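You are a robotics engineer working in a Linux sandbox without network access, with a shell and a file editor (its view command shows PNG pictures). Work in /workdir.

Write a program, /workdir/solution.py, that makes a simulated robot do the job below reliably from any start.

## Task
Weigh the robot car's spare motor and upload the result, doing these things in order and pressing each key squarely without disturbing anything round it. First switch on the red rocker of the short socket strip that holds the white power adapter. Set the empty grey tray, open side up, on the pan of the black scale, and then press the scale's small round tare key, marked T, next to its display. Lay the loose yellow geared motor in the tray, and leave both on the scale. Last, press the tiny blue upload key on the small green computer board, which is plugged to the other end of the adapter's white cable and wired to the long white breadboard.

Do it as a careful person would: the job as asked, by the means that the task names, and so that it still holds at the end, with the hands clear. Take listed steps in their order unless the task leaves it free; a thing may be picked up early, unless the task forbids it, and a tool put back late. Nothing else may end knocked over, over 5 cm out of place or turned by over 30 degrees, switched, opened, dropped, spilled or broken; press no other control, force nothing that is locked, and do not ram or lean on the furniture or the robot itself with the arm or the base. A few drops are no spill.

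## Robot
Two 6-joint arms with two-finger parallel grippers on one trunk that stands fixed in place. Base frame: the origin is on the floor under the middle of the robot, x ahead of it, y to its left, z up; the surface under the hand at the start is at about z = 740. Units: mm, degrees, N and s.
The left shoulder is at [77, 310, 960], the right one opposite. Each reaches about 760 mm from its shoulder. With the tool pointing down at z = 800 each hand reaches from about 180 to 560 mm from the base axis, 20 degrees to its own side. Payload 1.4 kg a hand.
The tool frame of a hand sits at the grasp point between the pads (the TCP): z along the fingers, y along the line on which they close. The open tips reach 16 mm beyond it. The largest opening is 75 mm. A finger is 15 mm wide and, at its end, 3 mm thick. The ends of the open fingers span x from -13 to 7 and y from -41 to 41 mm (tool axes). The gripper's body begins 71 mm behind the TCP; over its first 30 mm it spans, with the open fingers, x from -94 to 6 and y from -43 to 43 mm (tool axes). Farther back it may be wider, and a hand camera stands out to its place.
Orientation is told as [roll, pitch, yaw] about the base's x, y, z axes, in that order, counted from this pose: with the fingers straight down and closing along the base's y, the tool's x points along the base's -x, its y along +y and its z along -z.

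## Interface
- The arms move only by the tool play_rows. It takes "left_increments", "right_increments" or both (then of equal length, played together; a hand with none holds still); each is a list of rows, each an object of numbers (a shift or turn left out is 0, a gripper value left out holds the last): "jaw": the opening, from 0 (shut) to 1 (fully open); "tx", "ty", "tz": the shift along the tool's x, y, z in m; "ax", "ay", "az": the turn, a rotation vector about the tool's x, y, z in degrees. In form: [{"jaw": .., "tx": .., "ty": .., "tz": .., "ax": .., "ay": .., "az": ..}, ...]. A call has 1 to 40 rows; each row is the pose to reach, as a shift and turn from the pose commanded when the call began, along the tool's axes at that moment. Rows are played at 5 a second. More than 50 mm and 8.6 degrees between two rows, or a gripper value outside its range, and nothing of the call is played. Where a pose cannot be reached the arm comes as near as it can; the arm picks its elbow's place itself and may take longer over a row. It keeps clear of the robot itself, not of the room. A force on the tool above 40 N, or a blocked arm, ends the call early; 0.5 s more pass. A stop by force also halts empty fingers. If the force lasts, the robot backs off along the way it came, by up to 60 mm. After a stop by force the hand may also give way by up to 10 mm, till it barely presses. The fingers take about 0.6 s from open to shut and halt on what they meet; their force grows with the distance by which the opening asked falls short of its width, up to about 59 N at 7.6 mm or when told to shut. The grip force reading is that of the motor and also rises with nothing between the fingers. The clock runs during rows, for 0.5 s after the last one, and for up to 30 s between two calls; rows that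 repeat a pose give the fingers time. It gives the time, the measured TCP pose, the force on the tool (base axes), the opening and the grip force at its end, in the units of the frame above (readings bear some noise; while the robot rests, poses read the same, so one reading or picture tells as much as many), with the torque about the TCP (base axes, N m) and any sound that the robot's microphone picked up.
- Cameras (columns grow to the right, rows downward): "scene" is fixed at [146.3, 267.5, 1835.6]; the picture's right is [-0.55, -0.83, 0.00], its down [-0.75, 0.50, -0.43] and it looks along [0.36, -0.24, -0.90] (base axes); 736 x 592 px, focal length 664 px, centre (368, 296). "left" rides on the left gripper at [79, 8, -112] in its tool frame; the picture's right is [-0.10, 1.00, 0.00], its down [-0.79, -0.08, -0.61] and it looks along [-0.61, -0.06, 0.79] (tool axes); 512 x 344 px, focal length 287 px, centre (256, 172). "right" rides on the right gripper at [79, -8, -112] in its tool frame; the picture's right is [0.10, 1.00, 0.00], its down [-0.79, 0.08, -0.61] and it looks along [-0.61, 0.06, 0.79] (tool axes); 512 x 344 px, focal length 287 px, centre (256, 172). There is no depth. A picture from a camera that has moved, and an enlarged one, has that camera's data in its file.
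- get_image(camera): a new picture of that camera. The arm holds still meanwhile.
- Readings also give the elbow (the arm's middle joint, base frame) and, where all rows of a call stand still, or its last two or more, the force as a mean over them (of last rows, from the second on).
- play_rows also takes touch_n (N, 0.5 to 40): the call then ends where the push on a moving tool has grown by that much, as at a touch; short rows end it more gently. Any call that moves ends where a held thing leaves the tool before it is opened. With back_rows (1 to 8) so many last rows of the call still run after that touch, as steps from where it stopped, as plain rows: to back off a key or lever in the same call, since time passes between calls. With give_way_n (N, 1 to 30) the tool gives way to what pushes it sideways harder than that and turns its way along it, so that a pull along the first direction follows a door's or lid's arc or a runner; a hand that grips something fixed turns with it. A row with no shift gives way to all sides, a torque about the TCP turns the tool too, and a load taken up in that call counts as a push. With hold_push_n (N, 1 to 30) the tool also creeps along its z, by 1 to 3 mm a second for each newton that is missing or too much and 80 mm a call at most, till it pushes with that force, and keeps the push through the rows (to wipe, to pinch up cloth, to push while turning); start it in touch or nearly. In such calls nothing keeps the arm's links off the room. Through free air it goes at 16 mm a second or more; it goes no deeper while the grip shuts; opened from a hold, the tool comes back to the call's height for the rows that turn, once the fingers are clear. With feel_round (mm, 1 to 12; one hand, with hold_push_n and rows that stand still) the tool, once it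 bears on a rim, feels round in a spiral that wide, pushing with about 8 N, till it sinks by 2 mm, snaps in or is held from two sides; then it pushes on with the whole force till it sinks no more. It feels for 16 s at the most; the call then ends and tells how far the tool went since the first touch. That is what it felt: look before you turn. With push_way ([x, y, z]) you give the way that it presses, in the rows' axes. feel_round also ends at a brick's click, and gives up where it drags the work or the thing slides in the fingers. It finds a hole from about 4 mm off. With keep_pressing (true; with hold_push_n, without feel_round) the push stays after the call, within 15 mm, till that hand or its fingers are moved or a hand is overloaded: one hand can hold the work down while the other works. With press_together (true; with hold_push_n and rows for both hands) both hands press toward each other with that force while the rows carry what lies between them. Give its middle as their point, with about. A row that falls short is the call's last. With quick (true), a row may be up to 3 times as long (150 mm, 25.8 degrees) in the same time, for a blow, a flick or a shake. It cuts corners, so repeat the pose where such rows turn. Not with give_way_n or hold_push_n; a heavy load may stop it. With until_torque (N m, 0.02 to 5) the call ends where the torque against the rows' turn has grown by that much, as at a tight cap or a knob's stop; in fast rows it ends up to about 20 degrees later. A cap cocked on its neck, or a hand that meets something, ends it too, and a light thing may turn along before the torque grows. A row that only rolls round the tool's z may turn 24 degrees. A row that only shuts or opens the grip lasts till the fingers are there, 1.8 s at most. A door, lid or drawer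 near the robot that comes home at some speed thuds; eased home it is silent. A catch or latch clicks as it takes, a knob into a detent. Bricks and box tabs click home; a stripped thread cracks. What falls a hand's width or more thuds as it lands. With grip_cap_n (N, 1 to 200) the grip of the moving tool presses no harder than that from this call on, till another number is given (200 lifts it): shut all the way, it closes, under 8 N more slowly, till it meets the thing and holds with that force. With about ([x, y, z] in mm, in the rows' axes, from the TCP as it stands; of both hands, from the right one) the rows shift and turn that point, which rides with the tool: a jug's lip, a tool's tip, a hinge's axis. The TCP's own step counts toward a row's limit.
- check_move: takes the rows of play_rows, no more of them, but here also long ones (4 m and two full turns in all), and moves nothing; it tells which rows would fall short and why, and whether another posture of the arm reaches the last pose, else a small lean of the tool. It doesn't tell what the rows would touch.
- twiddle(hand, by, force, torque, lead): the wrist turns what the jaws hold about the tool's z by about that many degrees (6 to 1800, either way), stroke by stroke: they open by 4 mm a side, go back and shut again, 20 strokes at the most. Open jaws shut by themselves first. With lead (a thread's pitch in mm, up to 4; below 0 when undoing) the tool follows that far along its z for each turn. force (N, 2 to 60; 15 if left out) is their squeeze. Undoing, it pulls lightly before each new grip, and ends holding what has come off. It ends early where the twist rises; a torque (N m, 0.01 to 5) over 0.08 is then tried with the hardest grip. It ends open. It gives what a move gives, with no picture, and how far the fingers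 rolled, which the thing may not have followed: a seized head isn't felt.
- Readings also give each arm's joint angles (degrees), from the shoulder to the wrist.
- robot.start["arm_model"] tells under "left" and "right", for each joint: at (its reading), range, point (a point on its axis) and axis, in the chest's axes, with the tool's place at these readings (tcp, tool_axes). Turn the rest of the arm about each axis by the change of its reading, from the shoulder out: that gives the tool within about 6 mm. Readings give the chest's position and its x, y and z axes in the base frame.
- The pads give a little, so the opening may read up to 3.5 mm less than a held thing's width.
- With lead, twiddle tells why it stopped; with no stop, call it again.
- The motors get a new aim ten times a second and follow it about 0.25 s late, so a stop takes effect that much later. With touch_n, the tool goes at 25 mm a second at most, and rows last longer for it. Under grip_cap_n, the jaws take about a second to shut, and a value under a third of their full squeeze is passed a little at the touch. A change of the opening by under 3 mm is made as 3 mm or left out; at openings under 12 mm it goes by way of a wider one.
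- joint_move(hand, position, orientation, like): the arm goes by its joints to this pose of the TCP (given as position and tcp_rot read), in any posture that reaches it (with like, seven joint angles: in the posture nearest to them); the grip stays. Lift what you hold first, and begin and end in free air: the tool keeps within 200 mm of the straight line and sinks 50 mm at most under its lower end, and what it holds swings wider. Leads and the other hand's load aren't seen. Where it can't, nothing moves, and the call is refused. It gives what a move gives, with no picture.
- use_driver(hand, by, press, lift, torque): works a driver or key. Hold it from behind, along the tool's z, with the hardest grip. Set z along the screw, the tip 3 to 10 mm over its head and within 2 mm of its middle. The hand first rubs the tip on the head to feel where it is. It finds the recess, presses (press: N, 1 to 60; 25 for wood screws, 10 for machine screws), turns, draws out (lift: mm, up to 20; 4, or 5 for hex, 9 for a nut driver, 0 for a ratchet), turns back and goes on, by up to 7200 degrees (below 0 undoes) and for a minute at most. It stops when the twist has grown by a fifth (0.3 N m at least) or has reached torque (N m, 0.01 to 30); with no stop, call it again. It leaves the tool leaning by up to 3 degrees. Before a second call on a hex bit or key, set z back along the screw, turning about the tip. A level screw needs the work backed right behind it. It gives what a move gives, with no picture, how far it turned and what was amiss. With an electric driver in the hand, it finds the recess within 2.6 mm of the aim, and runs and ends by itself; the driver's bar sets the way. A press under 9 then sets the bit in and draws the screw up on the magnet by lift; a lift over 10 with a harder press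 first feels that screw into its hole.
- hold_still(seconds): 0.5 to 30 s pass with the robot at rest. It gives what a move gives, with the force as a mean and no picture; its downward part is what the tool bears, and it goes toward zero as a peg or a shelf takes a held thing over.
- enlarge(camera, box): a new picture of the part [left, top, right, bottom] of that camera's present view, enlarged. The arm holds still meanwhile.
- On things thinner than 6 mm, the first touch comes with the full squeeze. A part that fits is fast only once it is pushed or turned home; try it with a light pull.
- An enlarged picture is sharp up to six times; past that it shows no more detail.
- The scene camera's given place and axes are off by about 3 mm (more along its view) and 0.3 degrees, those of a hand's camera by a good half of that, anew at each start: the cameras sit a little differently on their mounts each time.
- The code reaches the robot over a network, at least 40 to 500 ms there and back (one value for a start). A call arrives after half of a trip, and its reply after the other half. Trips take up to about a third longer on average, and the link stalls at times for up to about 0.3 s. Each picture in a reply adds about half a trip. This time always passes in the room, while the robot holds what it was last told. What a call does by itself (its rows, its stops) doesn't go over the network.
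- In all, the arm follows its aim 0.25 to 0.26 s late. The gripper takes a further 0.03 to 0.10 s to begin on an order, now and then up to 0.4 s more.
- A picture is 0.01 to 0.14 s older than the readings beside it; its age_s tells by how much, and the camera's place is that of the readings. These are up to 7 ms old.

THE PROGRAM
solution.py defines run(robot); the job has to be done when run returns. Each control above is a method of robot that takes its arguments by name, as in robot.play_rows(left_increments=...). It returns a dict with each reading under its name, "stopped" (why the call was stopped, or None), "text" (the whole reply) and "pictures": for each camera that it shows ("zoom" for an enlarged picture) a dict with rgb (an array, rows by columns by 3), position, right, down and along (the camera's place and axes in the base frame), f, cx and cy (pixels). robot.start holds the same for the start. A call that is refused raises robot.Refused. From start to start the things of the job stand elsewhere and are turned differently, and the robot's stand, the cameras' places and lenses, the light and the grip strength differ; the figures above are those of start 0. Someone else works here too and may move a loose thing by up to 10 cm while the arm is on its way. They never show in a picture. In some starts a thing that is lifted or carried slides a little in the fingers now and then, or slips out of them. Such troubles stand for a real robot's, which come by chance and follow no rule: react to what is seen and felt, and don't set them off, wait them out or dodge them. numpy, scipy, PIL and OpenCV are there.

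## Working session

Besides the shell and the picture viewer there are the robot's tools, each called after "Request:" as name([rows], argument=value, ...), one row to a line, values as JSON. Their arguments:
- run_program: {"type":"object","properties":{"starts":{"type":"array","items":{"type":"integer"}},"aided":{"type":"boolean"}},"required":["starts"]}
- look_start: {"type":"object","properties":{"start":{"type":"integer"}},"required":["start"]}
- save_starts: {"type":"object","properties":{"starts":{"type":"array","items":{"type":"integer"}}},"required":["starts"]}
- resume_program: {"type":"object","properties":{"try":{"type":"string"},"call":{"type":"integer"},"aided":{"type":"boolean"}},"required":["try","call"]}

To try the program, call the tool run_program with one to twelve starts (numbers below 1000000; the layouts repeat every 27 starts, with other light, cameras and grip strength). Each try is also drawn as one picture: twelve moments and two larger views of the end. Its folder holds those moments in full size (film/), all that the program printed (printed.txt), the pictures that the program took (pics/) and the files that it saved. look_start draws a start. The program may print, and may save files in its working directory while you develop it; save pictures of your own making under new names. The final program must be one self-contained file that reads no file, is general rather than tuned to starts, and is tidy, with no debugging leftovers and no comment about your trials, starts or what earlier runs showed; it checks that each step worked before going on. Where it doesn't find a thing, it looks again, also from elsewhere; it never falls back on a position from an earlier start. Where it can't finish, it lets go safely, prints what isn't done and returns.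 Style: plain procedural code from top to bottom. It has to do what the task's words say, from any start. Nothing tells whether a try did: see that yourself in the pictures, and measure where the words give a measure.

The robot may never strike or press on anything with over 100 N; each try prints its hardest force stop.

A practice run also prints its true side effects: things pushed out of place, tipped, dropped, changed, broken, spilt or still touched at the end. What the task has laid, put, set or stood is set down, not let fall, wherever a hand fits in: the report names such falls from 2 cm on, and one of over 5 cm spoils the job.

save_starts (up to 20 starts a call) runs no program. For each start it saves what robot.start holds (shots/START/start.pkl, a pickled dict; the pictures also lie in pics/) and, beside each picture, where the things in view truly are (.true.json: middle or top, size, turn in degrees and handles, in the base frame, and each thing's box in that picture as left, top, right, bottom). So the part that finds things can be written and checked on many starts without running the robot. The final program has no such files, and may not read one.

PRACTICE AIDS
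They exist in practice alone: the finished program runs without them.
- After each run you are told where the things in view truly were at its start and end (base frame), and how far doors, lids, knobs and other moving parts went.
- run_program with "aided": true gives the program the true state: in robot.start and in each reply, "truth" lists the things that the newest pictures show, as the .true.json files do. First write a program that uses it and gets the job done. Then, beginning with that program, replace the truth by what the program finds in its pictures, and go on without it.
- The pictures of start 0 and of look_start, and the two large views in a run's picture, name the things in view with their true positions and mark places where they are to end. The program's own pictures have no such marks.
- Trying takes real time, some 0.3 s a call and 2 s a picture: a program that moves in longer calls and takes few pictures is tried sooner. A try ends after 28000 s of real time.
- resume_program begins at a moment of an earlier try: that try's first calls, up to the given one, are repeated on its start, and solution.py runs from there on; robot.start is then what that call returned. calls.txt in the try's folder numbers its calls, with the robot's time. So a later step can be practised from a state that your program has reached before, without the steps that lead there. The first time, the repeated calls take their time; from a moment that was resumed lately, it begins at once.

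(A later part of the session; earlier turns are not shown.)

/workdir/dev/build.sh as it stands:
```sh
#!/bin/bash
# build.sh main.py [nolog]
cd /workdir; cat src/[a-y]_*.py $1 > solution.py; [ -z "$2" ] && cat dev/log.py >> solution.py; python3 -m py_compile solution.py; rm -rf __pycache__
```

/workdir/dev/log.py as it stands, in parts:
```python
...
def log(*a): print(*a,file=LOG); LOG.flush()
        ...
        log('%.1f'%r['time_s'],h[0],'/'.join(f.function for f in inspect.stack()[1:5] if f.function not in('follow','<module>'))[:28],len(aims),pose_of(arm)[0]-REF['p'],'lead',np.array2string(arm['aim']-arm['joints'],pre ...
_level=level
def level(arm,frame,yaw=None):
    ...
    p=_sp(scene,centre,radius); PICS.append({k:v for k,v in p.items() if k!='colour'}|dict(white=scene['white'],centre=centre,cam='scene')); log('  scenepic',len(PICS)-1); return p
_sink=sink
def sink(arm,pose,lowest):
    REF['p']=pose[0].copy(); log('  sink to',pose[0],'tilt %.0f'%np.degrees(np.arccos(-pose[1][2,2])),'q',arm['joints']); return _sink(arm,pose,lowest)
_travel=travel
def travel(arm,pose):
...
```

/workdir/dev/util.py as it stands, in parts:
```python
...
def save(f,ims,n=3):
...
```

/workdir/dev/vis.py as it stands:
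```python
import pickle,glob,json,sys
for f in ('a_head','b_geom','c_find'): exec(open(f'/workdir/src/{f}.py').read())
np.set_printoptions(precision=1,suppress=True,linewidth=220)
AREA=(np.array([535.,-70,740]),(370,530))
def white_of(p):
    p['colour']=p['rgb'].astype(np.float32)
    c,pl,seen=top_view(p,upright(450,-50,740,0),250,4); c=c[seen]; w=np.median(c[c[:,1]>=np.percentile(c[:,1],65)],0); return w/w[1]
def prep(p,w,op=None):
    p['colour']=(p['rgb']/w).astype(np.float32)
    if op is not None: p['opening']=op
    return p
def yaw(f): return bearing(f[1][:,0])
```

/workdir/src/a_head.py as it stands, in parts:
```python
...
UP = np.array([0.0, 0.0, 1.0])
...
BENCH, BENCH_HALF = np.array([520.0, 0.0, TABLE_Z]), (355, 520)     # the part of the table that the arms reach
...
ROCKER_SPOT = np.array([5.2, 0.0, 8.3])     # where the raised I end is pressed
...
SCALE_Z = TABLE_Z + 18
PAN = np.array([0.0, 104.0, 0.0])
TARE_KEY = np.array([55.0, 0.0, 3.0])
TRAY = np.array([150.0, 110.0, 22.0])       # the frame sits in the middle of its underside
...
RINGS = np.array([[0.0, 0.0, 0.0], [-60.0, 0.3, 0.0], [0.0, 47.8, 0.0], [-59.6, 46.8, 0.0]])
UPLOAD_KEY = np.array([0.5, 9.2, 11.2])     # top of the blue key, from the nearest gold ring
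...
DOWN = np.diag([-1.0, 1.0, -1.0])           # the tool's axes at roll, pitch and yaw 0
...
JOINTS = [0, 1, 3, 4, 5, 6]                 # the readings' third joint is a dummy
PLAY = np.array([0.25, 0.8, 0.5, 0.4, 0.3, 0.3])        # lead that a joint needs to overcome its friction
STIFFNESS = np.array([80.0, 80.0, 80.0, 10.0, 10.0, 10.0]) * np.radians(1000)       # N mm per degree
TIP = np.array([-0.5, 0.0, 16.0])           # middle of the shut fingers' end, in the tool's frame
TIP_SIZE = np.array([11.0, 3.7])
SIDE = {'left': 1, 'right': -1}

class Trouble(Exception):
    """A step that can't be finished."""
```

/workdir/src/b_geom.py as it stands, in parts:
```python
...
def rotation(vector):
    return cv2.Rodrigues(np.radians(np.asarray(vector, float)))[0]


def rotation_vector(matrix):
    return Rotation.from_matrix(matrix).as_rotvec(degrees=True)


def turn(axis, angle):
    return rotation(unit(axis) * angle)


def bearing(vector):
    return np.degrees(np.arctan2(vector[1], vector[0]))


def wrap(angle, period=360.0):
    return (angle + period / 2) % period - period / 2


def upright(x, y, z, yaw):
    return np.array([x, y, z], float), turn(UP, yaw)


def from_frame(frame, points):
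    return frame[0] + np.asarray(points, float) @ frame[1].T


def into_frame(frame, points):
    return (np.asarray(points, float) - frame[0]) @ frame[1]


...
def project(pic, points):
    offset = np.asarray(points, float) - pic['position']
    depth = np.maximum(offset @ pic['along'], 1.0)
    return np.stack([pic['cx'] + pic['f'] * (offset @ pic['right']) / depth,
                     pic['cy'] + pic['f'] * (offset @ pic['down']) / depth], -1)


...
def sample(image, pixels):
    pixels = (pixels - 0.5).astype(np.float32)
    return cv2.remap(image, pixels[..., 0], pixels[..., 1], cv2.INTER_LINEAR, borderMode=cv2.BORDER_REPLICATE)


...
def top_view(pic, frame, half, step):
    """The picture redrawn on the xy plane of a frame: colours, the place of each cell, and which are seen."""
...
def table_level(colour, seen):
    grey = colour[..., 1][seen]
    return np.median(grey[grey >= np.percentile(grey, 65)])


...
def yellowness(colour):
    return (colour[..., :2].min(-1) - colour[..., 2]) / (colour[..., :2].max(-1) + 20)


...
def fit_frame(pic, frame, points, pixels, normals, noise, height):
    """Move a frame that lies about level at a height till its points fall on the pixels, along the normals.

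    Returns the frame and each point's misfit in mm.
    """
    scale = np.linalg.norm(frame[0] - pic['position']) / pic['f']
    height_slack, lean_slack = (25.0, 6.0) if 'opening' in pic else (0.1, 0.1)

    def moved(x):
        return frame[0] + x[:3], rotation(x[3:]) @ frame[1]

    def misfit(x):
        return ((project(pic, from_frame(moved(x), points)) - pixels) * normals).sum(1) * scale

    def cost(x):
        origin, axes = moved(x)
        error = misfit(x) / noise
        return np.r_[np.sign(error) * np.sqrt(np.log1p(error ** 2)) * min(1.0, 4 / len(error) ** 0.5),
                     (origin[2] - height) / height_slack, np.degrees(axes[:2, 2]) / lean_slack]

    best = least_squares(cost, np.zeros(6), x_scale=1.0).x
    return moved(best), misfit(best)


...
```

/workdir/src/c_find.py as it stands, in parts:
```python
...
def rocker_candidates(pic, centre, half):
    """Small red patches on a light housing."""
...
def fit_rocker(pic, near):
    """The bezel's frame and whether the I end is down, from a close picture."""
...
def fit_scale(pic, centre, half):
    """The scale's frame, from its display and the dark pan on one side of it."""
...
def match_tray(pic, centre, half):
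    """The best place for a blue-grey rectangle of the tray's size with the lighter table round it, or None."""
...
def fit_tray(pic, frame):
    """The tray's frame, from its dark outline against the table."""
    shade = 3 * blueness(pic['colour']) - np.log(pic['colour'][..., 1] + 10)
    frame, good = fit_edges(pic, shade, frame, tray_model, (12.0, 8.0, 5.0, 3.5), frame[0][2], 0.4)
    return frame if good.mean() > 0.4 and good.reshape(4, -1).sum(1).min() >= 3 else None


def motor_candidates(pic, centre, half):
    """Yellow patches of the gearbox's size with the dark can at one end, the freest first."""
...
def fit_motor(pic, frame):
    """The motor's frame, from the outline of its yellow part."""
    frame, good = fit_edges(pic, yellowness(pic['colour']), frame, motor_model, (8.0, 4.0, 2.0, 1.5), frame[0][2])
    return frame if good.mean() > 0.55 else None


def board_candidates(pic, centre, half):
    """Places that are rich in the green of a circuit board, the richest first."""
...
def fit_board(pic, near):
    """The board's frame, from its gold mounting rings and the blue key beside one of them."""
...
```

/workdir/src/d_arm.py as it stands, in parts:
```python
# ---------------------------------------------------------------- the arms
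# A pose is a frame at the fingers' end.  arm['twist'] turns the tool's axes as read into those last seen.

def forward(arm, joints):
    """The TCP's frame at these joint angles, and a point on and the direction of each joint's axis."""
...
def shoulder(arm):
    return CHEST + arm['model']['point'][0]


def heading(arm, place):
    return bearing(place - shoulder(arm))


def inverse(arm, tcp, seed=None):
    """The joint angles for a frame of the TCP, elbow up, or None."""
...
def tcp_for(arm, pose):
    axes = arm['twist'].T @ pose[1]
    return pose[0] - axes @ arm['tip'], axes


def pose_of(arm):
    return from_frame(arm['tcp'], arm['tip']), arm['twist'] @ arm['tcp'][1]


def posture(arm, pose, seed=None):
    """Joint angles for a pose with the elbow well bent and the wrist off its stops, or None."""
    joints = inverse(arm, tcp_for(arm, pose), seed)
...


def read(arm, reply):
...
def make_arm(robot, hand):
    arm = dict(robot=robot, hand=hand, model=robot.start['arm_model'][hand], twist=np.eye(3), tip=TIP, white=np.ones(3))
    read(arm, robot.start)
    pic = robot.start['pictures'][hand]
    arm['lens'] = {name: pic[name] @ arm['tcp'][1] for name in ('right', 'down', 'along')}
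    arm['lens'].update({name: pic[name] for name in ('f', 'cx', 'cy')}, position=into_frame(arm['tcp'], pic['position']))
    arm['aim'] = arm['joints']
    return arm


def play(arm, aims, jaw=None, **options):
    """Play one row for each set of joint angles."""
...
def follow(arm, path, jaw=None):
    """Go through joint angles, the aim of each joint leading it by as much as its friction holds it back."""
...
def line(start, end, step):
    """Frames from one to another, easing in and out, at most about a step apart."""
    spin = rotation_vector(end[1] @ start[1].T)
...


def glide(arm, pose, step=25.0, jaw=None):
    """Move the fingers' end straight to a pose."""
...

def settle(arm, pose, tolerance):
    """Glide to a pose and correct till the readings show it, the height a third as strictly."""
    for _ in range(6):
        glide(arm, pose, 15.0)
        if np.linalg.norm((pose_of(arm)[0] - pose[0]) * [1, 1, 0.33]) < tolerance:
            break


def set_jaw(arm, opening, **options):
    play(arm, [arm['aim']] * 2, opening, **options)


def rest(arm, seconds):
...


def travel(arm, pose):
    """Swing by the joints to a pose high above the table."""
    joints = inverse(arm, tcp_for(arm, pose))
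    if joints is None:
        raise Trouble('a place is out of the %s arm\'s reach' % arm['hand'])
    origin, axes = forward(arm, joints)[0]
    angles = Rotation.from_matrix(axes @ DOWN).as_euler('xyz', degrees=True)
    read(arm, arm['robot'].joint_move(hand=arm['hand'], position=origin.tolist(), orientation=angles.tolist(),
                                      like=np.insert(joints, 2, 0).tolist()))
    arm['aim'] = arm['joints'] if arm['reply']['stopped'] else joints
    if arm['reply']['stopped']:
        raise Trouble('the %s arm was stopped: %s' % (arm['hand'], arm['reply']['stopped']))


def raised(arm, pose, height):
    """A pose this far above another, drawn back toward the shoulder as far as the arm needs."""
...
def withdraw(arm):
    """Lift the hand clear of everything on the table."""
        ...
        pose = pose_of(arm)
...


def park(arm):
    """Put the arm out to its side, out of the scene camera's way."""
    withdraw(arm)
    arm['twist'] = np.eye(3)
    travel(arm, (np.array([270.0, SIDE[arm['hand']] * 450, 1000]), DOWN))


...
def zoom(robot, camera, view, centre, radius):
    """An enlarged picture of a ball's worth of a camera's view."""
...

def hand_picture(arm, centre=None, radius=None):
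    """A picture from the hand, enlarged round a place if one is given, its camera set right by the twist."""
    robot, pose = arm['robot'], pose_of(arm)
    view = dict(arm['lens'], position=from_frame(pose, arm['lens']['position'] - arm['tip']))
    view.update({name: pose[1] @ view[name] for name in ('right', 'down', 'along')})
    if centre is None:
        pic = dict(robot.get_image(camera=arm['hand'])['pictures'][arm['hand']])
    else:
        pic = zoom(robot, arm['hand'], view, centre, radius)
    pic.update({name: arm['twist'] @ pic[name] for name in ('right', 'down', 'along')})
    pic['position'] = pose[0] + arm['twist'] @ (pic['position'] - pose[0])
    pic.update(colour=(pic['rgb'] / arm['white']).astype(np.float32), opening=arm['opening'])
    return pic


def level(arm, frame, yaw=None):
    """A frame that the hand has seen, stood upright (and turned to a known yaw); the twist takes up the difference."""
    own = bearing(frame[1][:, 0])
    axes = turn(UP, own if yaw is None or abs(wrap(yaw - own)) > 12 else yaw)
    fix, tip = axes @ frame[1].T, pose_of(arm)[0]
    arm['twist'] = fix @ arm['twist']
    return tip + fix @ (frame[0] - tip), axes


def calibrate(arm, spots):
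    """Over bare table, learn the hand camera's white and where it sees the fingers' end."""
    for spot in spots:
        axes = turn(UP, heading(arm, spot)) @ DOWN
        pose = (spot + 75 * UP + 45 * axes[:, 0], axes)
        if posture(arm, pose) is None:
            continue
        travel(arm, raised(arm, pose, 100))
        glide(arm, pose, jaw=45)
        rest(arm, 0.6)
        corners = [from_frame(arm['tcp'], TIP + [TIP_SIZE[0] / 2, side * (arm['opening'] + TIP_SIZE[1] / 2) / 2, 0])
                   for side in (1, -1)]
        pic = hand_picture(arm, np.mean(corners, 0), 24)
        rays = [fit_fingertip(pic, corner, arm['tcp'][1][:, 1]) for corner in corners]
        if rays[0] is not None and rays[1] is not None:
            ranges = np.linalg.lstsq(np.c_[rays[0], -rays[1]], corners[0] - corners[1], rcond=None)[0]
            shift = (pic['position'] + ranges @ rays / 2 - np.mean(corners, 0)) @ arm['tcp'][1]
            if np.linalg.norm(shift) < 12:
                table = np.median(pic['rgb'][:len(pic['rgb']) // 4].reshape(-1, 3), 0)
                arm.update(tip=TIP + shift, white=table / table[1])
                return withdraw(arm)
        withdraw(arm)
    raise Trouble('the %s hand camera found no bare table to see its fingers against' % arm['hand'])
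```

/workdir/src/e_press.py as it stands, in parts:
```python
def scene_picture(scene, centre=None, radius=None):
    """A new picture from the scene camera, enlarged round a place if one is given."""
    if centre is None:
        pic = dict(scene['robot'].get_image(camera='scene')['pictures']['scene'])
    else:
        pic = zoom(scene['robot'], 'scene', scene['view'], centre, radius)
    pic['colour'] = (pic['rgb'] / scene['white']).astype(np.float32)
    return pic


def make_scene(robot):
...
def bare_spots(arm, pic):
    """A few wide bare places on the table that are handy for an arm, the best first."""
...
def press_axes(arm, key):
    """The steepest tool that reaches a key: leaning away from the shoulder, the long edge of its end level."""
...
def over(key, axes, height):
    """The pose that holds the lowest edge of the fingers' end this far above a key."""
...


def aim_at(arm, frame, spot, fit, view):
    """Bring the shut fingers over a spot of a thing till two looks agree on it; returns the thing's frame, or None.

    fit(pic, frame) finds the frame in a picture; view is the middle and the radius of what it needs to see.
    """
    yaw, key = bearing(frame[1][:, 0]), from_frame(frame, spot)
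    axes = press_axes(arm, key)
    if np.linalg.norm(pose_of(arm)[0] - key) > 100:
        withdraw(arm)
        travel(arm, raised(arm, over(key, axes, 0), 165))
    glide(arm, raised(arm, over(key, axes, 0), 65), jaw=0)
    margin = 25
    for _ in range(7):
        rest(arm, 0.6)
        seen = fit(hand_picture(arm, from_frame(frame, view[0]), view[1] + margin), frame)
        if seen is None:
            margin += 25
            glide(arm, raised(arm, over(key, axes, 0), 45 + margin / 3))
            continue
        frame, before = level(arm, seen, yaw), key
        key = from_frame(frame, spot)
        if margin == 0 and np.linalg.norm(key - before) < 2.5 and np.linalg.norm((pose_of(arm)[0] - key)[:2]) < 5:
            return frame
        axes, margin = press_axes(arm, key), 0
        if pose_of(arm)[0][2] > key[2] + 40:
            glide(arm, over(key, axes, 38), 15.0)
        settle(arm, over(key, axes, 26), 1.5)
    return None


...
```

View /workdir/dev/a.png

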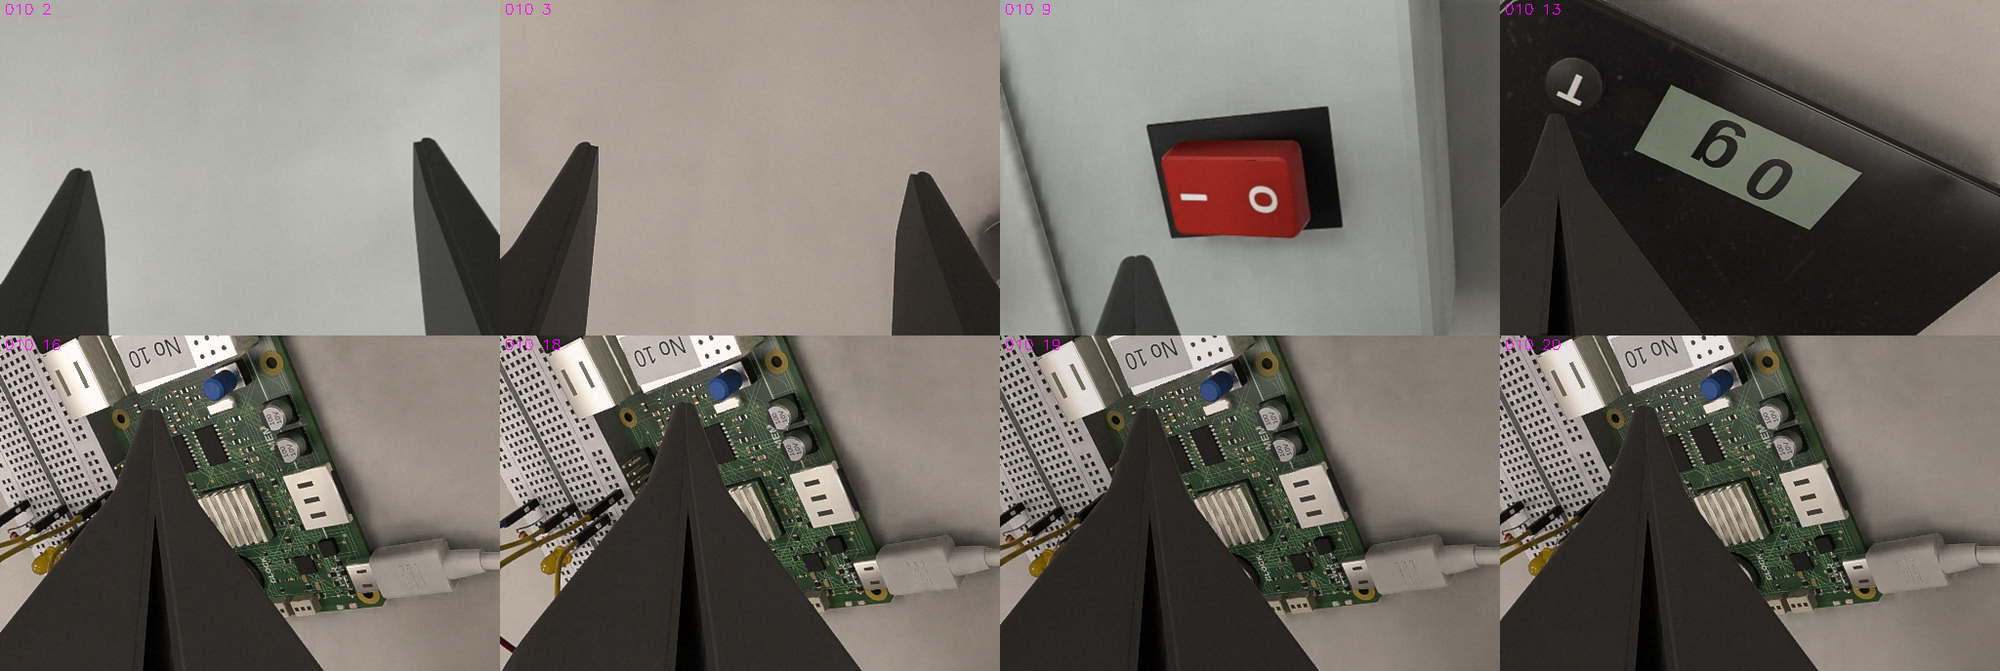

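```bash
cd /workdir/dev; python3 t11.py tray | sed 's/array//g; s/np.float64//g; s/np\.//g'; cp a.png b.png;  python3 t11.py motor | sed 's/array//g; s/np.float64//g; s/np\.//g'; python3 - <<'E'
from PIL import Image
a,b=Image.open('a.png'),Image.open('b.png'); W=Image.new('RGB',(2000,a.height+b.height)); W.paste(b,(0,0)); W.paste(a,(0,b.height)); W.resize((1700,W.height*1700//2000),Image.LANCZOS).save('a.png')
E
```

```text
0 tray [ -7.5  22.5 -11. ] (([-7.1, 20.4, -6.2]), (5.7), ([ 0.5, -5. ])) 0.4
0 tray [ -7.5  22.5 -11. ] (([-6.9, 15.3,  2.4]), (6.4), ([-0.3, -0.5])) 0.4
9 tray [  0. -25. -11.] (([  0.2, -24.9,  -2.7]), (-2.6), ([-0. ,  3.9])) 0.4
9 tray [  0.  -22.5 -11. ] (([  0. , -21.6,  -3.7]), (-2.7), ([-0.2,  4. ])) 0.4
11 tray [  0.   -2.5 -11. ] (([-1.6, -3.7, -6.7]), (3.8), ([1. , 1.8])) 0.4
11 tray [  2.5  -2.5 -11. ] (([ 1. , -1.9, -6.2]), (3.6), ([1. , 1.8])) 0.4
13 tray [ -2.5   2.5 -11. ] (([-4.4,  3.1, -7.3]), (1.3), ([0.5, 1.6])) 0.4
13 tray [  0.    2.5 -11. ] (([-3.4,  3.7, -6.5]), (1.0), ([0.2, 1.3])) 0.4
25 tray [  5.   -2.5 -11. ] (([ 1.3, -3. , -1.7]), (-2.9), ([2.4, 0.4])) 0.4
25 tray [  5.   -2.5 -11. ] (([ 0.1, -1.7, -1.8]), (-3.0), ([2., 1.])) 0.4
28 tray [ -2.5 -32.5 -11. ] None 0.4
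28 tray [  2.5 -27.5 -11. ] None 0.4
0 motor_z [  4.3  11.9 -11. ] (([3.7, 8.5, 2.6]), (6.2), ([-0.7,  0.2])) 0.1
0 motor_z [  2.1   8.8 -11. ] (([2. , 6.7, 0.3]), (6.4), ([-0.1,  1.4])) 0.1
9 motor_z [ -5.3  -7.4 -11. ] (([-5.6, -7.3, -5.9]), (-3.1), ([2.1, 1.5])) 0.1
9 motor_z [ -1.   -5.3 -11. ] (([-0.7, -5. , -6.7]), (-3.1), ([1.7, 1.1])) 0.1
11 motor_z [ -7.4  -2.2 -11. ] (([-9. , -0. , -0.2]), (3.6), ([ 2.7, -1.7])) 0.1
11 motor_z [ -4.3  -2.4 -11. ] (([-5.4, -0.7, -2.8]), (3.6), ([ 1.9, -0.8])) 0.1
13 motor_z [ -1.8   1.7 -11. ] (([-1.9,  1.7, -3.7]), (0.9), ([-2.2,  1.4])) 0.1
13 motor_z [ -0.6   1.9 -11. ] (([-1.1,  1.8, -5.5]), (0.9), ([ 1. , -0.1])) 0.1
25 motor_z [ -0.3  -4.6 -11. ] (([-1.2, -5.2, -3.2]), (-3.7), ([-0.2,  0.7])) 0.1
25 motor_z [ -0.1  -2.6 -11. ] (([-1.1, -3. , -4. ]), (-3.4), ([ 0.1, -0. ])) 0.1
28 motor_z [ -6.8 -18.5 -11. ] (([ -7.5, -20.4,  -3.5]), (2.1), ([4.2, 4.8])) 0.1
28 motor_z [  1.1 -13.6 -11. ] (([ -0.4, -14.8,  -4.8]), (2.2), ([4.3, 4.3])) 0.1
```

View /workdir/dev/a.png

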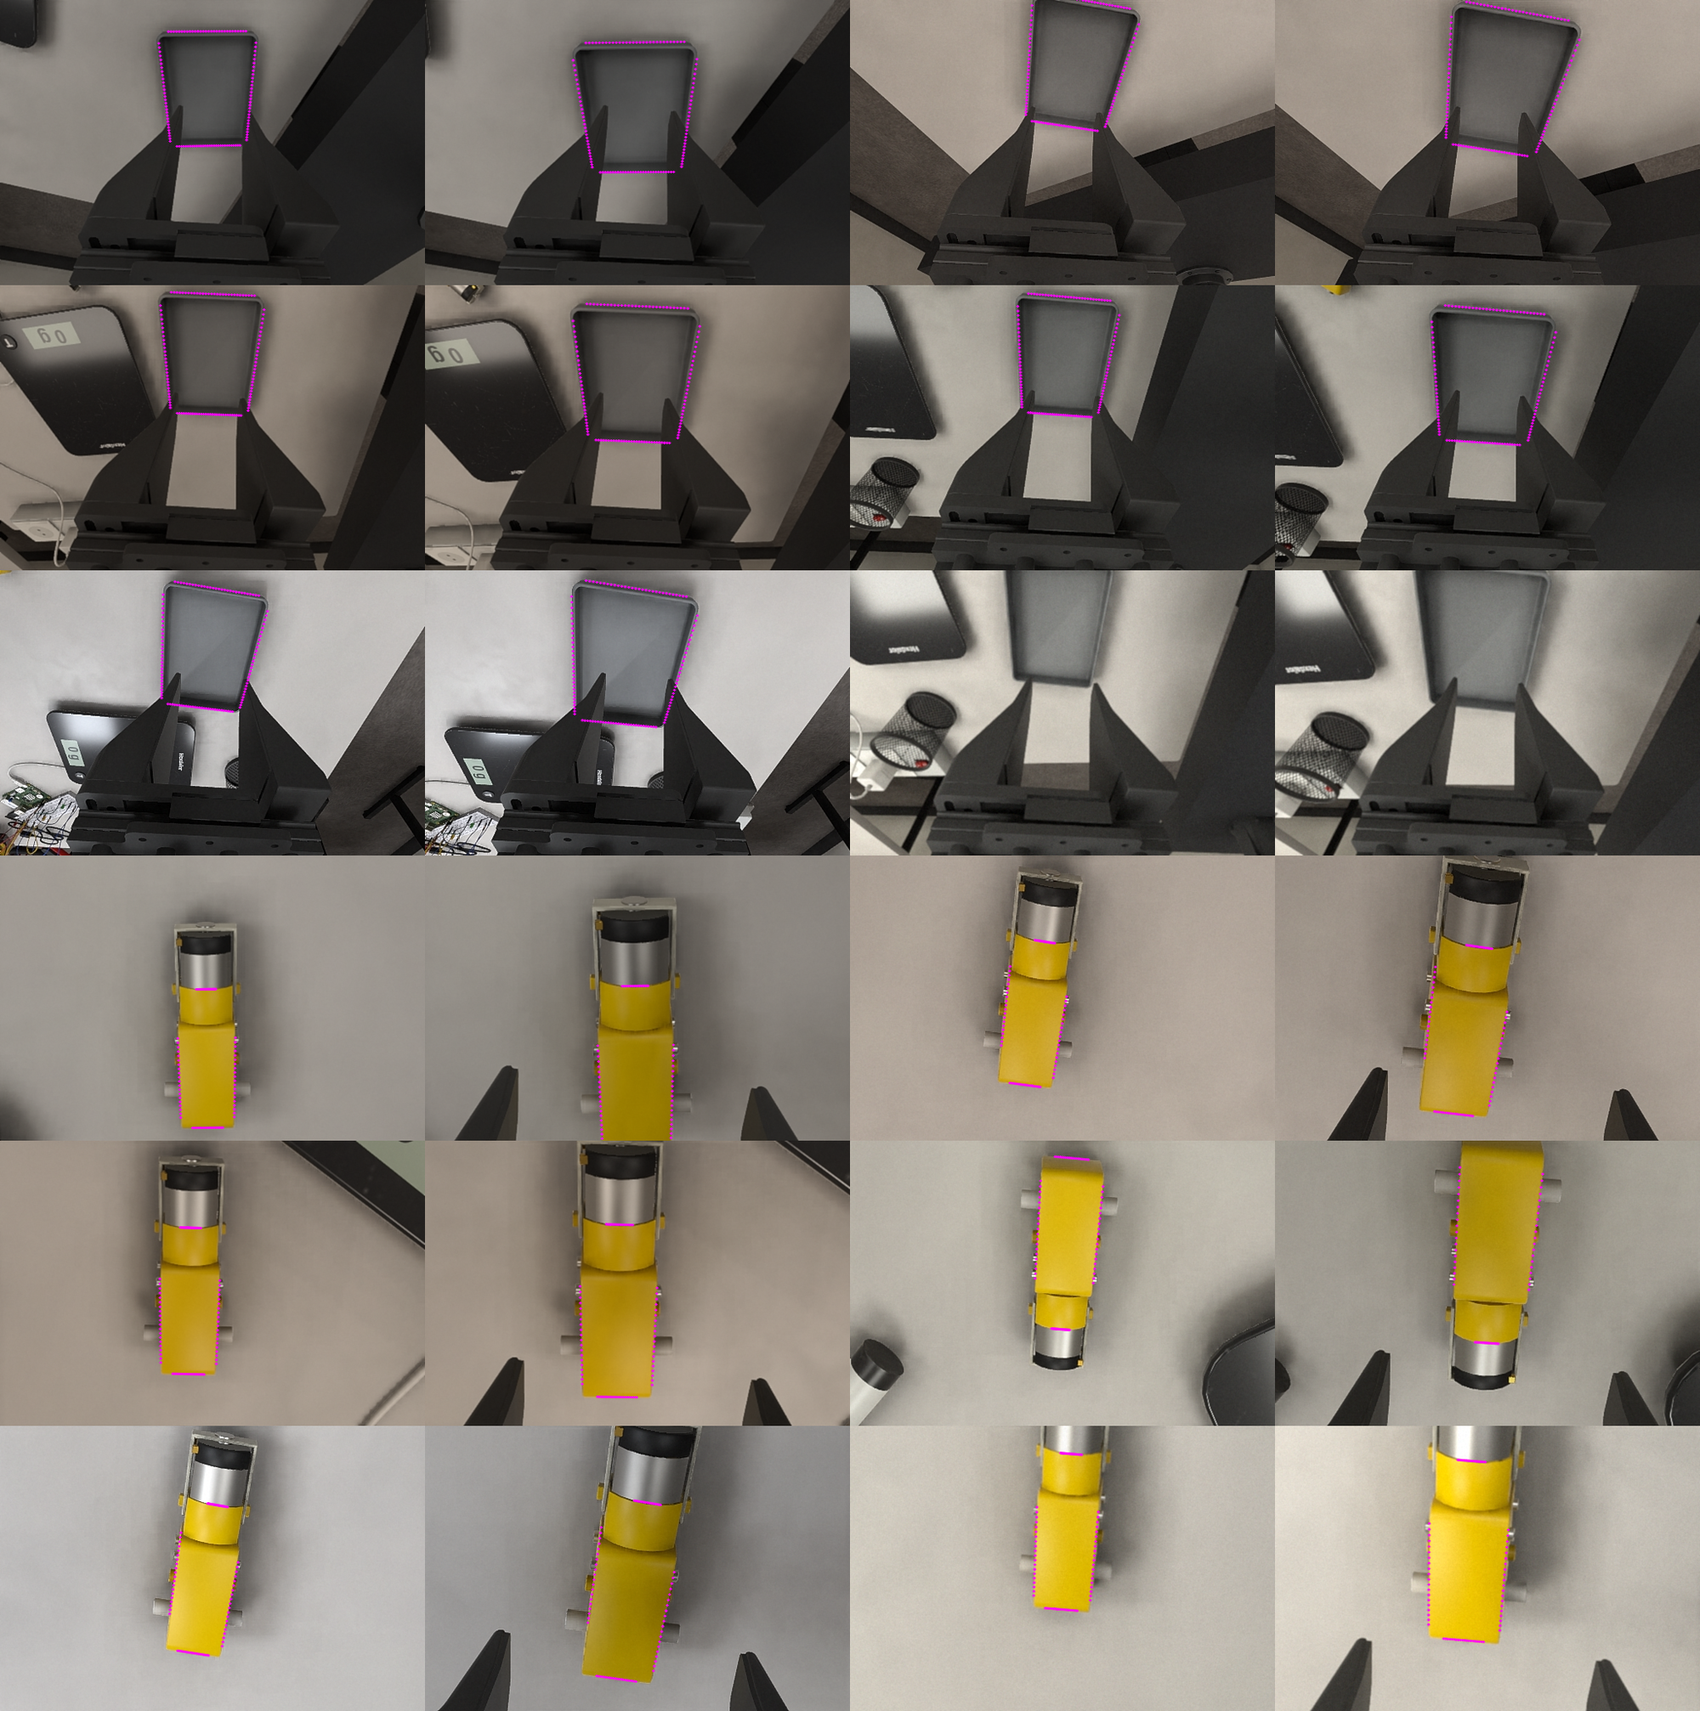

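```bash
cd /workdir; python3 - <<'E'
s=open('src/a_head.py').read()
s=s.replace("PLAY = np.array([0.25, 0.8, 0.5, 0.4, 0.3, 0.3])        # lead that a joint needs to overcome its friction","PLAY = np.array([0.1, 0.6, 0.35, 0.25, 0.17, 0.15])     # lead that each joint needs, at least, against its friction")
s=s.replace("SIDE = {","""BULK = np.array([[x, y, z] for x, z in ((-96, -87), (-96, -120), (6, -87), (70, -103), (104, -120)) for y in (-45, 45)])
STAND_X, STAND_Z = 183.0, 880.0             # the hand's bulk has to stay ahead of or above the robot's stand
SIDE = {""")
open('src/a_head.py','w').write(s)

s=open('src/b_geom.py').read()
s=s.replace("    height_slack, lean_slack = (25.0, 6.0) if 'opening' in pic else (0.1, 0.1)\n","    height_slack, lean_slack = pic['slack']\n")
open('src/b_geom.py','w').write(s)

s=open('src/d_arm.py').read()
s=s.replace("# A pose is a frame at the fingers' end.  arm['twist'] turns the tool's axes as read into those last seen.","# A pose is a frame at the fingers' end.  arm['error'] is the shift and the turn that make the pose as read\n# into the pose as last seen against the things.")
s=s.replace('''    axes = arm['twist'].T @ pose[1]
    return pose[0] - axes @ arm['tip'], axes
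''','''    shift, twist = arm['error']
    axes = rotation(-twist) @ pose[1]
    return pose[0] - shift - axes @ arm['tip'], axes
''')
s=s.replace('''    return from_frame(arm['tcp'], arm['tip']), arm['twist'] @ arm['tcp'][1]
''','''    shift, twist = arm['error']
    return from_frame(arm['tcp'], arm['tip']) + shift, rotation(twist) @ arm['tcp'][1]
''')
s=s.replace("twist=np.eye(3), tip=TIP, white=np.ones(3))","tip=TIP, white=np.ones(3),\n               error=np.zeros((2, 3)))")
i=s.index('def settle'); j=s.index('def set_jaw')
s=s[:i]+'''def creep(arm, place):
    """A small step down to a place.  The wrist alone makes the sideways part: the big joints stick too much."""
    pose = pose_of(arm)
    joints = inverse(arm, tcp_for(arm, (np.r_[pose[0][:2], place[2]], pose[1])), arm['joints'])
    if joints is None:
        raise Trouble('a place is out of the %s arm\\'s reach' % arm['hand'])
    _, points, spins = forward(arm, joints)
    levers = np.cross(spins, from_frame(arm['tcp'], arm['tip']) - points)[3:5, :2]
    joints[3:5] += np.degrees(np.linalg.solve(levers.T, 0.7 * (place - pose[0])[:2]))
    follow(arm, [(arm['joints'] + joints) / 2, joints])


def lower(arm, place, lowest):
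    """Creep down on the plumb line through a place till a thing holds the hand up (True) or it is at its lowest."""
    short, free_lead = 0.0, arm['aim'] - arm['joints']
    while short < 5.0 and not heard(arm, 'click'):
        height = pose_of(arm)[0][2]
        if height < lowest + 1:
            return False
        step = np.clip((height - place[2]) / 3, 2.0, 6.0)
        creep(arm, np.r_[place[:2], height - step])
        short = max(0.0, short + 0.75 * min(step, 3.0) - (height - pose_of(arm)[0][2]))
        if short == 0:
            free_lead = arm['aim'] - arm['joints']
    arm['touch'] = arm['joints'] + free_lead
    return True


def heard(arm, sound):
    return any(line.startswith('heard') and sound in line for line in arm['reply']['text'].splitlines())


'''+s[j:]
s=s.replace('''    """Swing by the joints to a pose high above the table."""
''','''    """Swing by the joints to a pose high above the table; the error turns along with the arm."""
    arm['error'] = arm['error'] @ turn(UP, heading(arm, pose[0]) - heading(arm, pose_of(arm)[0])).T
''')
s=s.replace("    arm['twist'] = np.eye(3)\n","")
i=s.index('def hand_picture'); j=s.index('def calibrate')
s=s[:i]+'''def hand_picture(arm, centre=None, radius=None):
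    """A picture from the hand, enlarged round a place if one is given, its camera set right by the arm's error."""
    robot, pose = arm['robot'], pose_of(arm)
    view = dict(arm['lens'], position=from_frame(pose, arm['lens']['position'] - arm['tip']))
    view.update({name: pose[1] @ view[name] for name in ('right', 'down', 'along')})
    if centre is None:
        pic = dict(robot.get_image(camera=arm['hand'])['pictures'][arm['hand']])
    else:
        pic = zoom(robot, arm['hand'], view, centre, radius)
    shift, twist = arm['error'][0], rotation(arm['error'][1])
    pic.update({name: twist @ pic[name] for name in ('right', 'down', 'along')})
    pic['position'] = pose[0] + twist @ (pic['position'] + shift - pose[0])
    pic.update(colour=(pic['rgb'] / arm['white']).astype(np.float32), opening=arm['opening'], slack=(25.0, 6.0))
    return pic


def sight(arm, frame, fit, middle=None, radius=None):
    """Look at a thing whose frame is known and set the arm's error by it.

    fit(pic, frame) finds the frame in a picture of a ball, whose middle is given in that frame.
    Returns how far this moves the estimate of the fingers' end, or None if the thing isn't there.
    """
    rest(arm, 0.7)
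    seen = fit(hand_picture(arm, None if middle is None else from_frame(frame, middle), radius), frame)
    if seen is None:
        return None
    tip, fix = pose_of(arm)[0], frame[1] @ seen[1].T
    change = from_frame(frame, into_frame(seen, tip)) - tip
    error = np.array([arm['error'][0] + change, rotation_vector(fix @ rotation(arm['error'][1]))])
    if np.linalg.norm(error[0]) > 55 or np.linalg.norm(error[1]) > 14:
        return None
    arm['error'] = error
    return np.linalg.norm(change)


'''+s[j:]
open('src/d_arm.py','w').write(s)

s=open('src/e_press.py').read()
s=s.replace("    pic['colour'] = (pic['rgb'] / scene['white']).astype(np.float32)\n","    pic.update(colour=(pic['rgb'] / scene['white']).astype(np.float32), slack=(0.1, 0.1))\n")
i=s.index('def aim_at')
s=s[:i]+'''def aim_at(arm, frame, spot, fit, middle, radius):
    """Bring the shut fingers over a spot of a thing, till two looks agree on where they are."""
    key = from_frame(frame, spot)
    if np.linalg.norm(pose_of(arm)[0] - key) > 100:
        withdraw(arm)
        travel(arm, raised(arm, over(key, press_axes(arm, key), 0), 165))
    margin = 25
    for _ in range(7):
        axes = press_axes(arm, key)
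        if margin:
            glide(arm, raised(arm, over(key, axes, 0), 55 + margin / 2.5), jaw=0)
        else:
            glide(arm, over(key, axes, 44), 15.0)
            glide(arm, over(key, axes, 30), 6.0)
        change = sight(arm, frame, fit, middle, radius + margin)
        if change is not None and margin == 0 and change < 5 and np.linalg.norm((pose_of(arm)[0] - key)[:2]) < 7:
            return True
        margin = margin + 25 if change is None else 0
    return False


def push(arm, force):
    """Press ever harder, up to a force, till a key clicks.

    Each soft joint is wound up by its share of the force, so that the fingers don't skid.
    """
    start = arm['aim']
    _, points, spins = forward(arm, arm['joints'])
    wind = np.cross(spins, from_frame(arm['tcp'], arm['tip']) - points) @ force / STIFFNESS
    clicked = heard(arm, 'click')
    for share in (1 / 3, 2 / 3, 1.0):
        play(arm, [start + (share - 1 / 6) * wind, start + share * wind])
        clicked = clicked or heard(arm, 'click')
        if clicked:
            break
    play(arm, [start + share * wind / 2, start])
    return clicked


def press(arm, key, force):
    """Press the key that the fingers are over and lift them off it; tells whether it clicked."""
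    place = over(key, pose_of(arm)[1], 0)[0]
    clicked = lower(arm, place, key[2] - 6) and push(arm, force)
    glide(arm, (pose_of(arm)[0] + 32 * UP, pose_of(arm)[1]), 8.0)
    return clicked


'''
open('src/e_press.py','w').write(s)
E
cat > src/f_carry.py <<'E'
# ---------------------------------------------------------------- moving things
# A hold is the hand's pose in the frame of the thing that it grips.

def held_pose(frame, hold, height=0.0):
    return from_frame(frame, hold[0]) + height * UP, frame[1] @ hold[1]


def holds_at(place, yaw):
    """Holds that close across a direction, either way round, upright or pitched along it; each with its cost."""
    return [(abs(pitch) / 12, (np.array(place, float), turn(UP, yaw + side) @ turn([0, 1, 0], pitch) @ DOWN))
            for side in (0, 180) for pitch in (0, 12, -12, 24, -24)]


def usable(arm, pose, seed=None):
    """The posture for a pose at which the hand also keeps off the robot's stand, or None."""
    bulk = from_frame(pose, BULK)
    return None if np.any((bulk[:, 0] < STAND_X) & (bulk[:, 2] < STAND_Z)) else posture(arm, pose, seed)


def carry_frames(start, goal, spin, clearance, count):
    """A thing's frames on the straight way to above a goal, as low as clearance(place, share) allows."""
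    frames = []
    for share in (1 - np.cos(np.linspace(0, np.pi, count + 1))) / 2:
        place = start[0] + share * (goal[0] - start[0])
        frames.append((share, (np.r_[place[:2], clearance(place)], turn(UP, share * spin) @ start[1])))
    return frames


def plan_move(arm, start, holds, goals, clearance):
    """The cheapest hold and goal for which the whole way is usable, and the thing's turn on the way."""
    options = []
    for hold_cost, hold in holds:
        grasp = held_pose(start, hold)
        if usable(arm, grasp) is None or usable(arm, held_pose(start, hold, 45)) is None:
            continue
        for goal_cost, goal in goals:
            place = held_pose(goal, hold)
            swings = [heading(arm, pose[0]) for pose in (grasp, place)]
            rolls = [wrap(bearing(pose[1][:, 1]) - 90 - swing) for pose, swing in zip((grasp, place), swings)]
            spin = swings[1] + rolls[1] - swings[0] - rolls[0]
            if abs(rolls[1]) < 115:
                options.append((hold_cost + goal_cost + abs(spin) / 150 + (abs(rolls[0]) > 100), hold, goal, spin))
    for _, hold, goal, spin in sorted(options, key=lambda option: option[0]):
        way = [frame for _, frame in carry_frames(start, goal, spin, clearance, 8)] + [goal]
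        if all(usable(arm, held_pose(frame, hold)) is not None for frame in way[::-1]):
            return hold, goal, spin
    return None


def viewpoint(arm, axes, centre, distance):
    """A pose from which the hand camera sees a place just clear of the fingers."""
    eye = centre - distance * axes @ [-0.44, 0, 0.9]
    return raised(arm, (eye - axes @ (arm['lens']['position'] - arm['tip']), axes), 0)


def pick(arm, frame, hold, opening, fit, distance, radius):
    """Look at a thing closely, come down round it and shut the fingers; False if it isn't as expected."""
    grasp = held_pose(frame, hold)
    centre = frame[0] + grasp[1][:, 1] * ((grasp[0] - frame[0]) @ grasp[1][:, 1]) * 0.7
    withdraw(arm)
    travel(arm, raised(arm, grasp, 170))
    for look in range(4):
        glide(arm, viewpoint(arm, grasp[1], centre, distance), jaw=opening)
        change = sight(arm, frame, fit, None if radius is None else 11 * UP, radius)
        if change is not None and change < 5:
            break
        if look == 3:
            return False
    glide(arm, held_pose(frame, hold, 45), 18.0)
    glide(arm, held_pose(frame, hold, 28), 8.0)
    if lower(arm, grasp[0], grasp[0][2]):
        play(arm, [arm['touch']])
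        if pose_of(arm)[0][2] > grasp[0][2] + 8:
            return False
    set_jaw(arm, 0)
    return True


def carry(arm, start, hold, goal, spin, clearance, error):
    """Lift what the hand holds and take it to above a goal, where the arm's error is the given one."""
    errors, height = (arm['error'], error), clearance(start[0]) - start[0][2]
    for _ in range(2):
        glide(arm, held_pose(start, hold, height), 8.0)
    count = int(max(np.linalg.norm(goal[0] - start[0]) / 9, abs(spin) / 3.5)) + 2
    path = [arm['joints']]
    for share, frame in carry_frames(start, goal, spin, clearance, count)[1:]:
        arm['error'] = errors[0] + share * (errors[1] - errors[0])
        path.append(inverse(arm, tcp_for(arm, held_pose(frame, hold)), path[-1]))
        if path[-1] is None:
            raise Trouble('a place is out of the %s arm\'s reach' % arm['hand'])
    for first in range(1, len(path), 12):
        follow(arm, path[first:first + 12])


def set_down(arm, place, opening):
    """Lower what the hand holds till it stands, let go of it and lift the fingers straight out."""
    if lower(arm, place, place[2] - 25):
        play(arm, [arm['touch']] * 2)
    for width in (arm['opening'] + 6, opening):
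        set_jaw(arm, width)
    glide(arm, (pose_of(arm)[0] + 40 * UP, pose_of(arm)[1]), 8.0)


def finger_cost(pic, frame, hold, sides, opening):
    """A cost for holds at which a finger would come down close to some other thing."""
    pose = held_pose(frame, hold)
    spots = [[x, side * (opening / 2 + y), 0] for side in sides for x in (-12, 0, 12) for y in (2, 12)]
    colour = sample(pic['colour'], project(pic, from_frame(pose, spots) + 8 * UP)[None])[0]
    return 6 * np.mean((colour[:, 1] < 0.45 * pic['table']) | (yellowness(colour) > 0.3))


def sight_scale(arm, scale):
    """The arm's error near the pan, from a look at the display."""
    axes = scale[1] @ turn(UP, 90) @ DOWN
    pose = viewpoint(arm, axes, from_frame(scale, [-30, 0, 0]), 220)
    withdraw(arm)
    travel(arm, raised(arm, pose, 100))
    for look in range(4):
        glide(arm, raised(arm, viewpoint(arm, axes, from_frame(scale, [-30, 0, 0]), 220), 0), jaw=0)
        change = sight(arm, scale, refit_scale, np.zeros(3), 40 if look else 65)
        if change is not None and change < 5:
            return arm['error']
    return None


def move_tray(arm, pic, tray, scale, error):
    """Take the tray by a wall and set it on the pan, its long side along the scale's front."""
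    holds = []
    for wall, yaw in ((TRAY[0] / 2, 0), (TRAY[1] / 2, 90), (TRAY[0] / 2, 180), (TRAY[1] / 2, 270)):
        for aside in (0, 20, -20):
            for cost, hold in holds_at(turn(UP, yaw) @ [wall - 1.5, aside, 6], yaw + 90):
                outer = np.sign(hold[1][:, 1] @ turn(UP, yaw)[:, 0])
                holds.append((cost + abs(aside) / 8 + finger_cost(pic, tray, hold, [outer], 30), hold))
    goals = [(abs(askew) / 8, (from_frame(scale, PAN), scale[1] @ turn(UP, yaw + askew)))
             for yaw in (0, 180) for askew in (0, 10, -10, 20, -20)]

    def clearance(place):
        return SCALE_Z + 18

    plan = plan_move(arm, tray, holds, goals, clearance)
    if plan is None:
        raise Trouble('the tray is out of reach')
    hold, goal, spin = plan
    if pick(arm, tray, hold, 30, refit_tray, 280, None):
        carry(arm, tray, hold, goal, spin, clearance, error)
        set_down(arm, held_pose(goal, hold)[0], 22)


def move_motor(arm, pic, motor, tray, error):
    """Take the motor by its gearbox and lay it in the tray."""
    holds = [(cost + finger_cost(pic, motor, hold, [1, -1], 40), hold) for cost, hold in holds_at([4, 0, 5], 0)]
    inward = tray[1][:, 0] * np.sign((shoulder(arm) - tray[0]) @ tray[1][:, 0])
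    goals = [(shift / 30, upright(*(tray[0] + shift * inward + 2 * UP), yaw))
             for shift in (0, 12, 22) for yaw in range(0, 360, 15)]

    def clearance(place):
        beyond = np.max(np.abs(into_frame(tray, place)[:2]) - TRAY[:2] / 2)
        return np.interp(beyond, [45, 85], [tray[0][2] + TRAY[2] + 13, SCALE_Z + 14])

    plan = plan_move(arm, motor, holds, goals, clearance)
    if plan is None:
        raise Trouble('the motor is out of reach')
    hold, goal, spin = plan
    if pick(arm, motor, hold, 40, refit_motor, 200, 48) and 12 < arm['opening'] < 25:
        carry(arm, motor, hold, goal, spin, clearance, error)
        set_down(arm, held_pose(goal, hold)[0], 34)


def refit_rocker(pic, frame):
    return fit_rocker(pic, frame[0])[0]


def refit_scale(pic, frame):
    return fit_scale(pic, frame[0], (90, 90))


def refit_board(pic, frame):
    return fit_board(pic, from_frame(frame, RINGS.mean(0)))


def refit_tray(pic, frame):
    rough = match_tray(pic, frame[0], (150, 150))
    if rough is None:
        return None
    yaw = bearing(frame[1][:, 0])
    return fit_tray(dict(pic, slack=(10.0, 1.0)), upright(*rough[0], yaw + wrap(bearing(rough[1][:, 0]) - yaw, 180)))


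def refit_motor(pic, frame):
    for rough in motor_candidates(pic, frame[0], (70, 70)):
        return fit_motor(dict(pic, slack=(10.0, 1.5)), rough)
    return None


E
cat > dev/e5.py <<'E'
def run(robot):
    left, right = make_arm(robot,'left'), make_arm(robot,'right')
    park(left); park(right)
    scene=make_scene(robot); pic=scene_picture(scene)
    calibrate(left,bare_spots(left,pic))
    near=rocker_candidates(pic,BENCH,BENCH_HALF)[0][0]
    rocker,on=fit_rocker(scene_picture(scene,near,60),near)
    scale=fit_scale(pic,BENCH,BENCH_HALF)
    for near in board_candidates(pic,BENCH,BENCH_HALF):
        board=fit_board(scene_picture(scene,near,85),near)
        if board: break
    a=aim_at(left,rocker,ROCKER_SPOT,refit_rocker,np.zeros(3),20)
    c=press(left,from_frame(rocker,ROCKER_SPOT),-5*UP+1.5*rocker[1][:,0]); rest(left,.6)
    print('rocker',a,c,fit_rocker(hand_picture(left,rocker[0],25),rocker[0])[1]); park(left)
    calibrate(right,bare_spots(right,pic)); print(left['tip'],right['tip'])
    error=sight_scale(right,scale); park(right)
    def survey():
        pic=scene_picture(scene); c,_,s=top_view(pic,upright(*BENCH,0),250,4.); pic['table']=table_level(c,s); return pic
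    pic=survey(); tray=match_tray(pic,BENCH*[.8,1,1],(260,350))
    move_tray(right,pic,tray,scale,error); park(right)
    scene_picture(scene); scene_picture(scene,from_frame(scale,[0,85,0]),130)
    a=aim_at(right,scale,TARE_KEY,refit_scale,np.array([12.,0,0]),42)
    c=press(right,from_frame(scale,TARE_KEY),-5*UP); hand_picture(right,scale[0],50); print('tare',a,c); park(right)
    pic=survey(); motor=motor_candidates(pic,BENCH,BENCH_HALF)[0]
    move_motor(right,pic,motor,(from_frame(scale,PAN),scale[1]),error); park(right)
    scene_picture(scene); scene_picture(scene,from_frame(scale,[0,85,0]),130)
    a=aim_at(right,board,UPLOAD_KEY,refit_board,RINGS.mean(0),42)
    c=press(right,from_frame(board,UPLOAD_KEY),-5*UP); print('upload',a,c)
    park(right)
E
python3 - <<'E'
s=open('/workdir/dev/log.py').read()
i=s.index('_level=level'); j=s.index('_hp=')
s=s[:i]+'''_sight=sight
def sight(arm,frame,*a):
    c=_sight(arm,frame,*a); log('  sight',None if c is None else round(c,1),'error',arm['error'].ravel(),'tip rel',pose_of(arm)[0]-frame[0]); PICS[-1]['frame']=frame; return c
_pm=plan_move
def plan_move(arm,start,*a):
    t=_t.time(); p=_pm(arm,start,*a); log('  plan',start[0],'%.0f'%bearing(start[1][:,0]),p and ('hold',p[0][0],'y',p[0][1][:,1],'z',p[0][1][:,2],'goal',p[1][0],'%.0f'%bearing(p[1][1][:,0]),'spin %.0f'%p[2]),'%.1fs'%(_t.time()-t)); return p
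'''+s[j:]
i=s.index('_sink=sink'); j=s.index('_travel=')
s=s[:i]+'''_lower=lower
def lower(arm,place,lowest):
    REF['p']=place.copy(); log('  lower to',place,'tilt %.0f'%np.degrees(np.arccos(-pose_of(arm)[1][2,2])),'q',arm['joints']); r=_lower(arm,place,lowest); log('  LOWERED',r,pose_of(arm)[0]-place)
    if CONTACT_PICS: hand_picture(arm,place,45)
    return r
CONTACT_PICS=True
'''+s[j:]
open('/workdir/dev/log.py','w').write(s)
E
dev/build.sh dev/e5.py
```

```text
(no output)
```

Request:
run_program(starts=[9])

```text
start 9: the program crashed; ended at 13 s after 12 calls; force stops 0; side effects: none; picture: runs/011_start9/film.png
truly, at the start (base frame, mm): short socket rail switch middle [619.0, 235.0, 784.0], turned to -12.0 degrees (shut -12.0, open 12.0); grey recycling tray middle [313.0, 39.0, 751.0], turned 142.0 degrees; kitchen scale pan top [540.0, -52.0, 758.0], turned 0.0 degrees; kitchen scale tare button middle [595.0, -156.0, 759.0], slid to -0.0 (shut 0.0, open 2.0); geared motor middle [310.0, -224.0, 751.0], turned -113.0 degrees; grey recycling tray floor top [313.0, 39.0, 742.0], turned 142.0 degrees; marker pen middle [430.0, -340.0, 749.0], turned -70.0 degrees; kitchen scale middle [540.0, -70.0, 749.0], turned 0.0 degrees
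truly, at the end (base frame, mm): grey recycling tray middle [313.0, 39.0, 751.0], turned 142.0 degrees; kitchen scale pan top [540.0, -52.0, 758.0], turned 0.0 degrees; kitchen scale tare button middle [595.0, -156.0, 759.0], slid to -0.0 (shut 0.0, open 2.0); geared motor middle [310.0, -224.0, 751.0], turned -113.0 degrees; grey recycling tray floor top [313.0, 39.0, 742.0], turned 142.0 degrees; upload button middle [702.0, -319.0, 751.0], slid to -0.0 (shut 0.0, open 1.0); pen pot middle [570.0, 140.0, 789.0], turned -90.0 degrees; pliers middle [427.0, -520.0, 748.0], turned -98.0 degrees; marker pen middle [430.0, -340.0, 749.0], turned -70.0 degrees; power adapter middle [696.0, 235.0, 797.0], turned -90.0 degrees; kitchen scale middle [540.0, -70.0, 749.0], turned 0.0 degrees; insulating tape middle [490.0, -690.0, 749.0], turned -90.0 degrees; empty tape core middle [435.0, -755.0, 749.0], turned -90.0 degrees
truly, parts that move: short socket rail switch turns from -12 (shut) to 12 (open) degrees: -12 at the start, -12 to -12 on the way, -12 at the end; kitchen scale tare button slides from 0 (shut) to 2 (open) mm: -0 at the start, -0 to -0 on the way, -0 at the end; upload button slides from 0 (shut) to 1 (open) mm: -0 at the start, -0 to -0 on the way, -0 at the end
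Traceback (most recent call last):
  File "solution.py", line 1088, in run
    try: _run(robot)
         ~~~~^^^^^^^
  File "solution.py", line 1029, in run
    a=aim_at(left,rocker,ROCKER_SPOT,refit_rocker,np.zeros(3),20)
  File "solution.py", line 779, in aim_at
    key = from_frame(frame, spot)
  File "solution.py", line 81, in from_frame
    return frame[0] + np.asarray(points, float) @ frame[1].T
           ~~~~~^^^
TypeError: 'NoneType' object is not subscriptable
```

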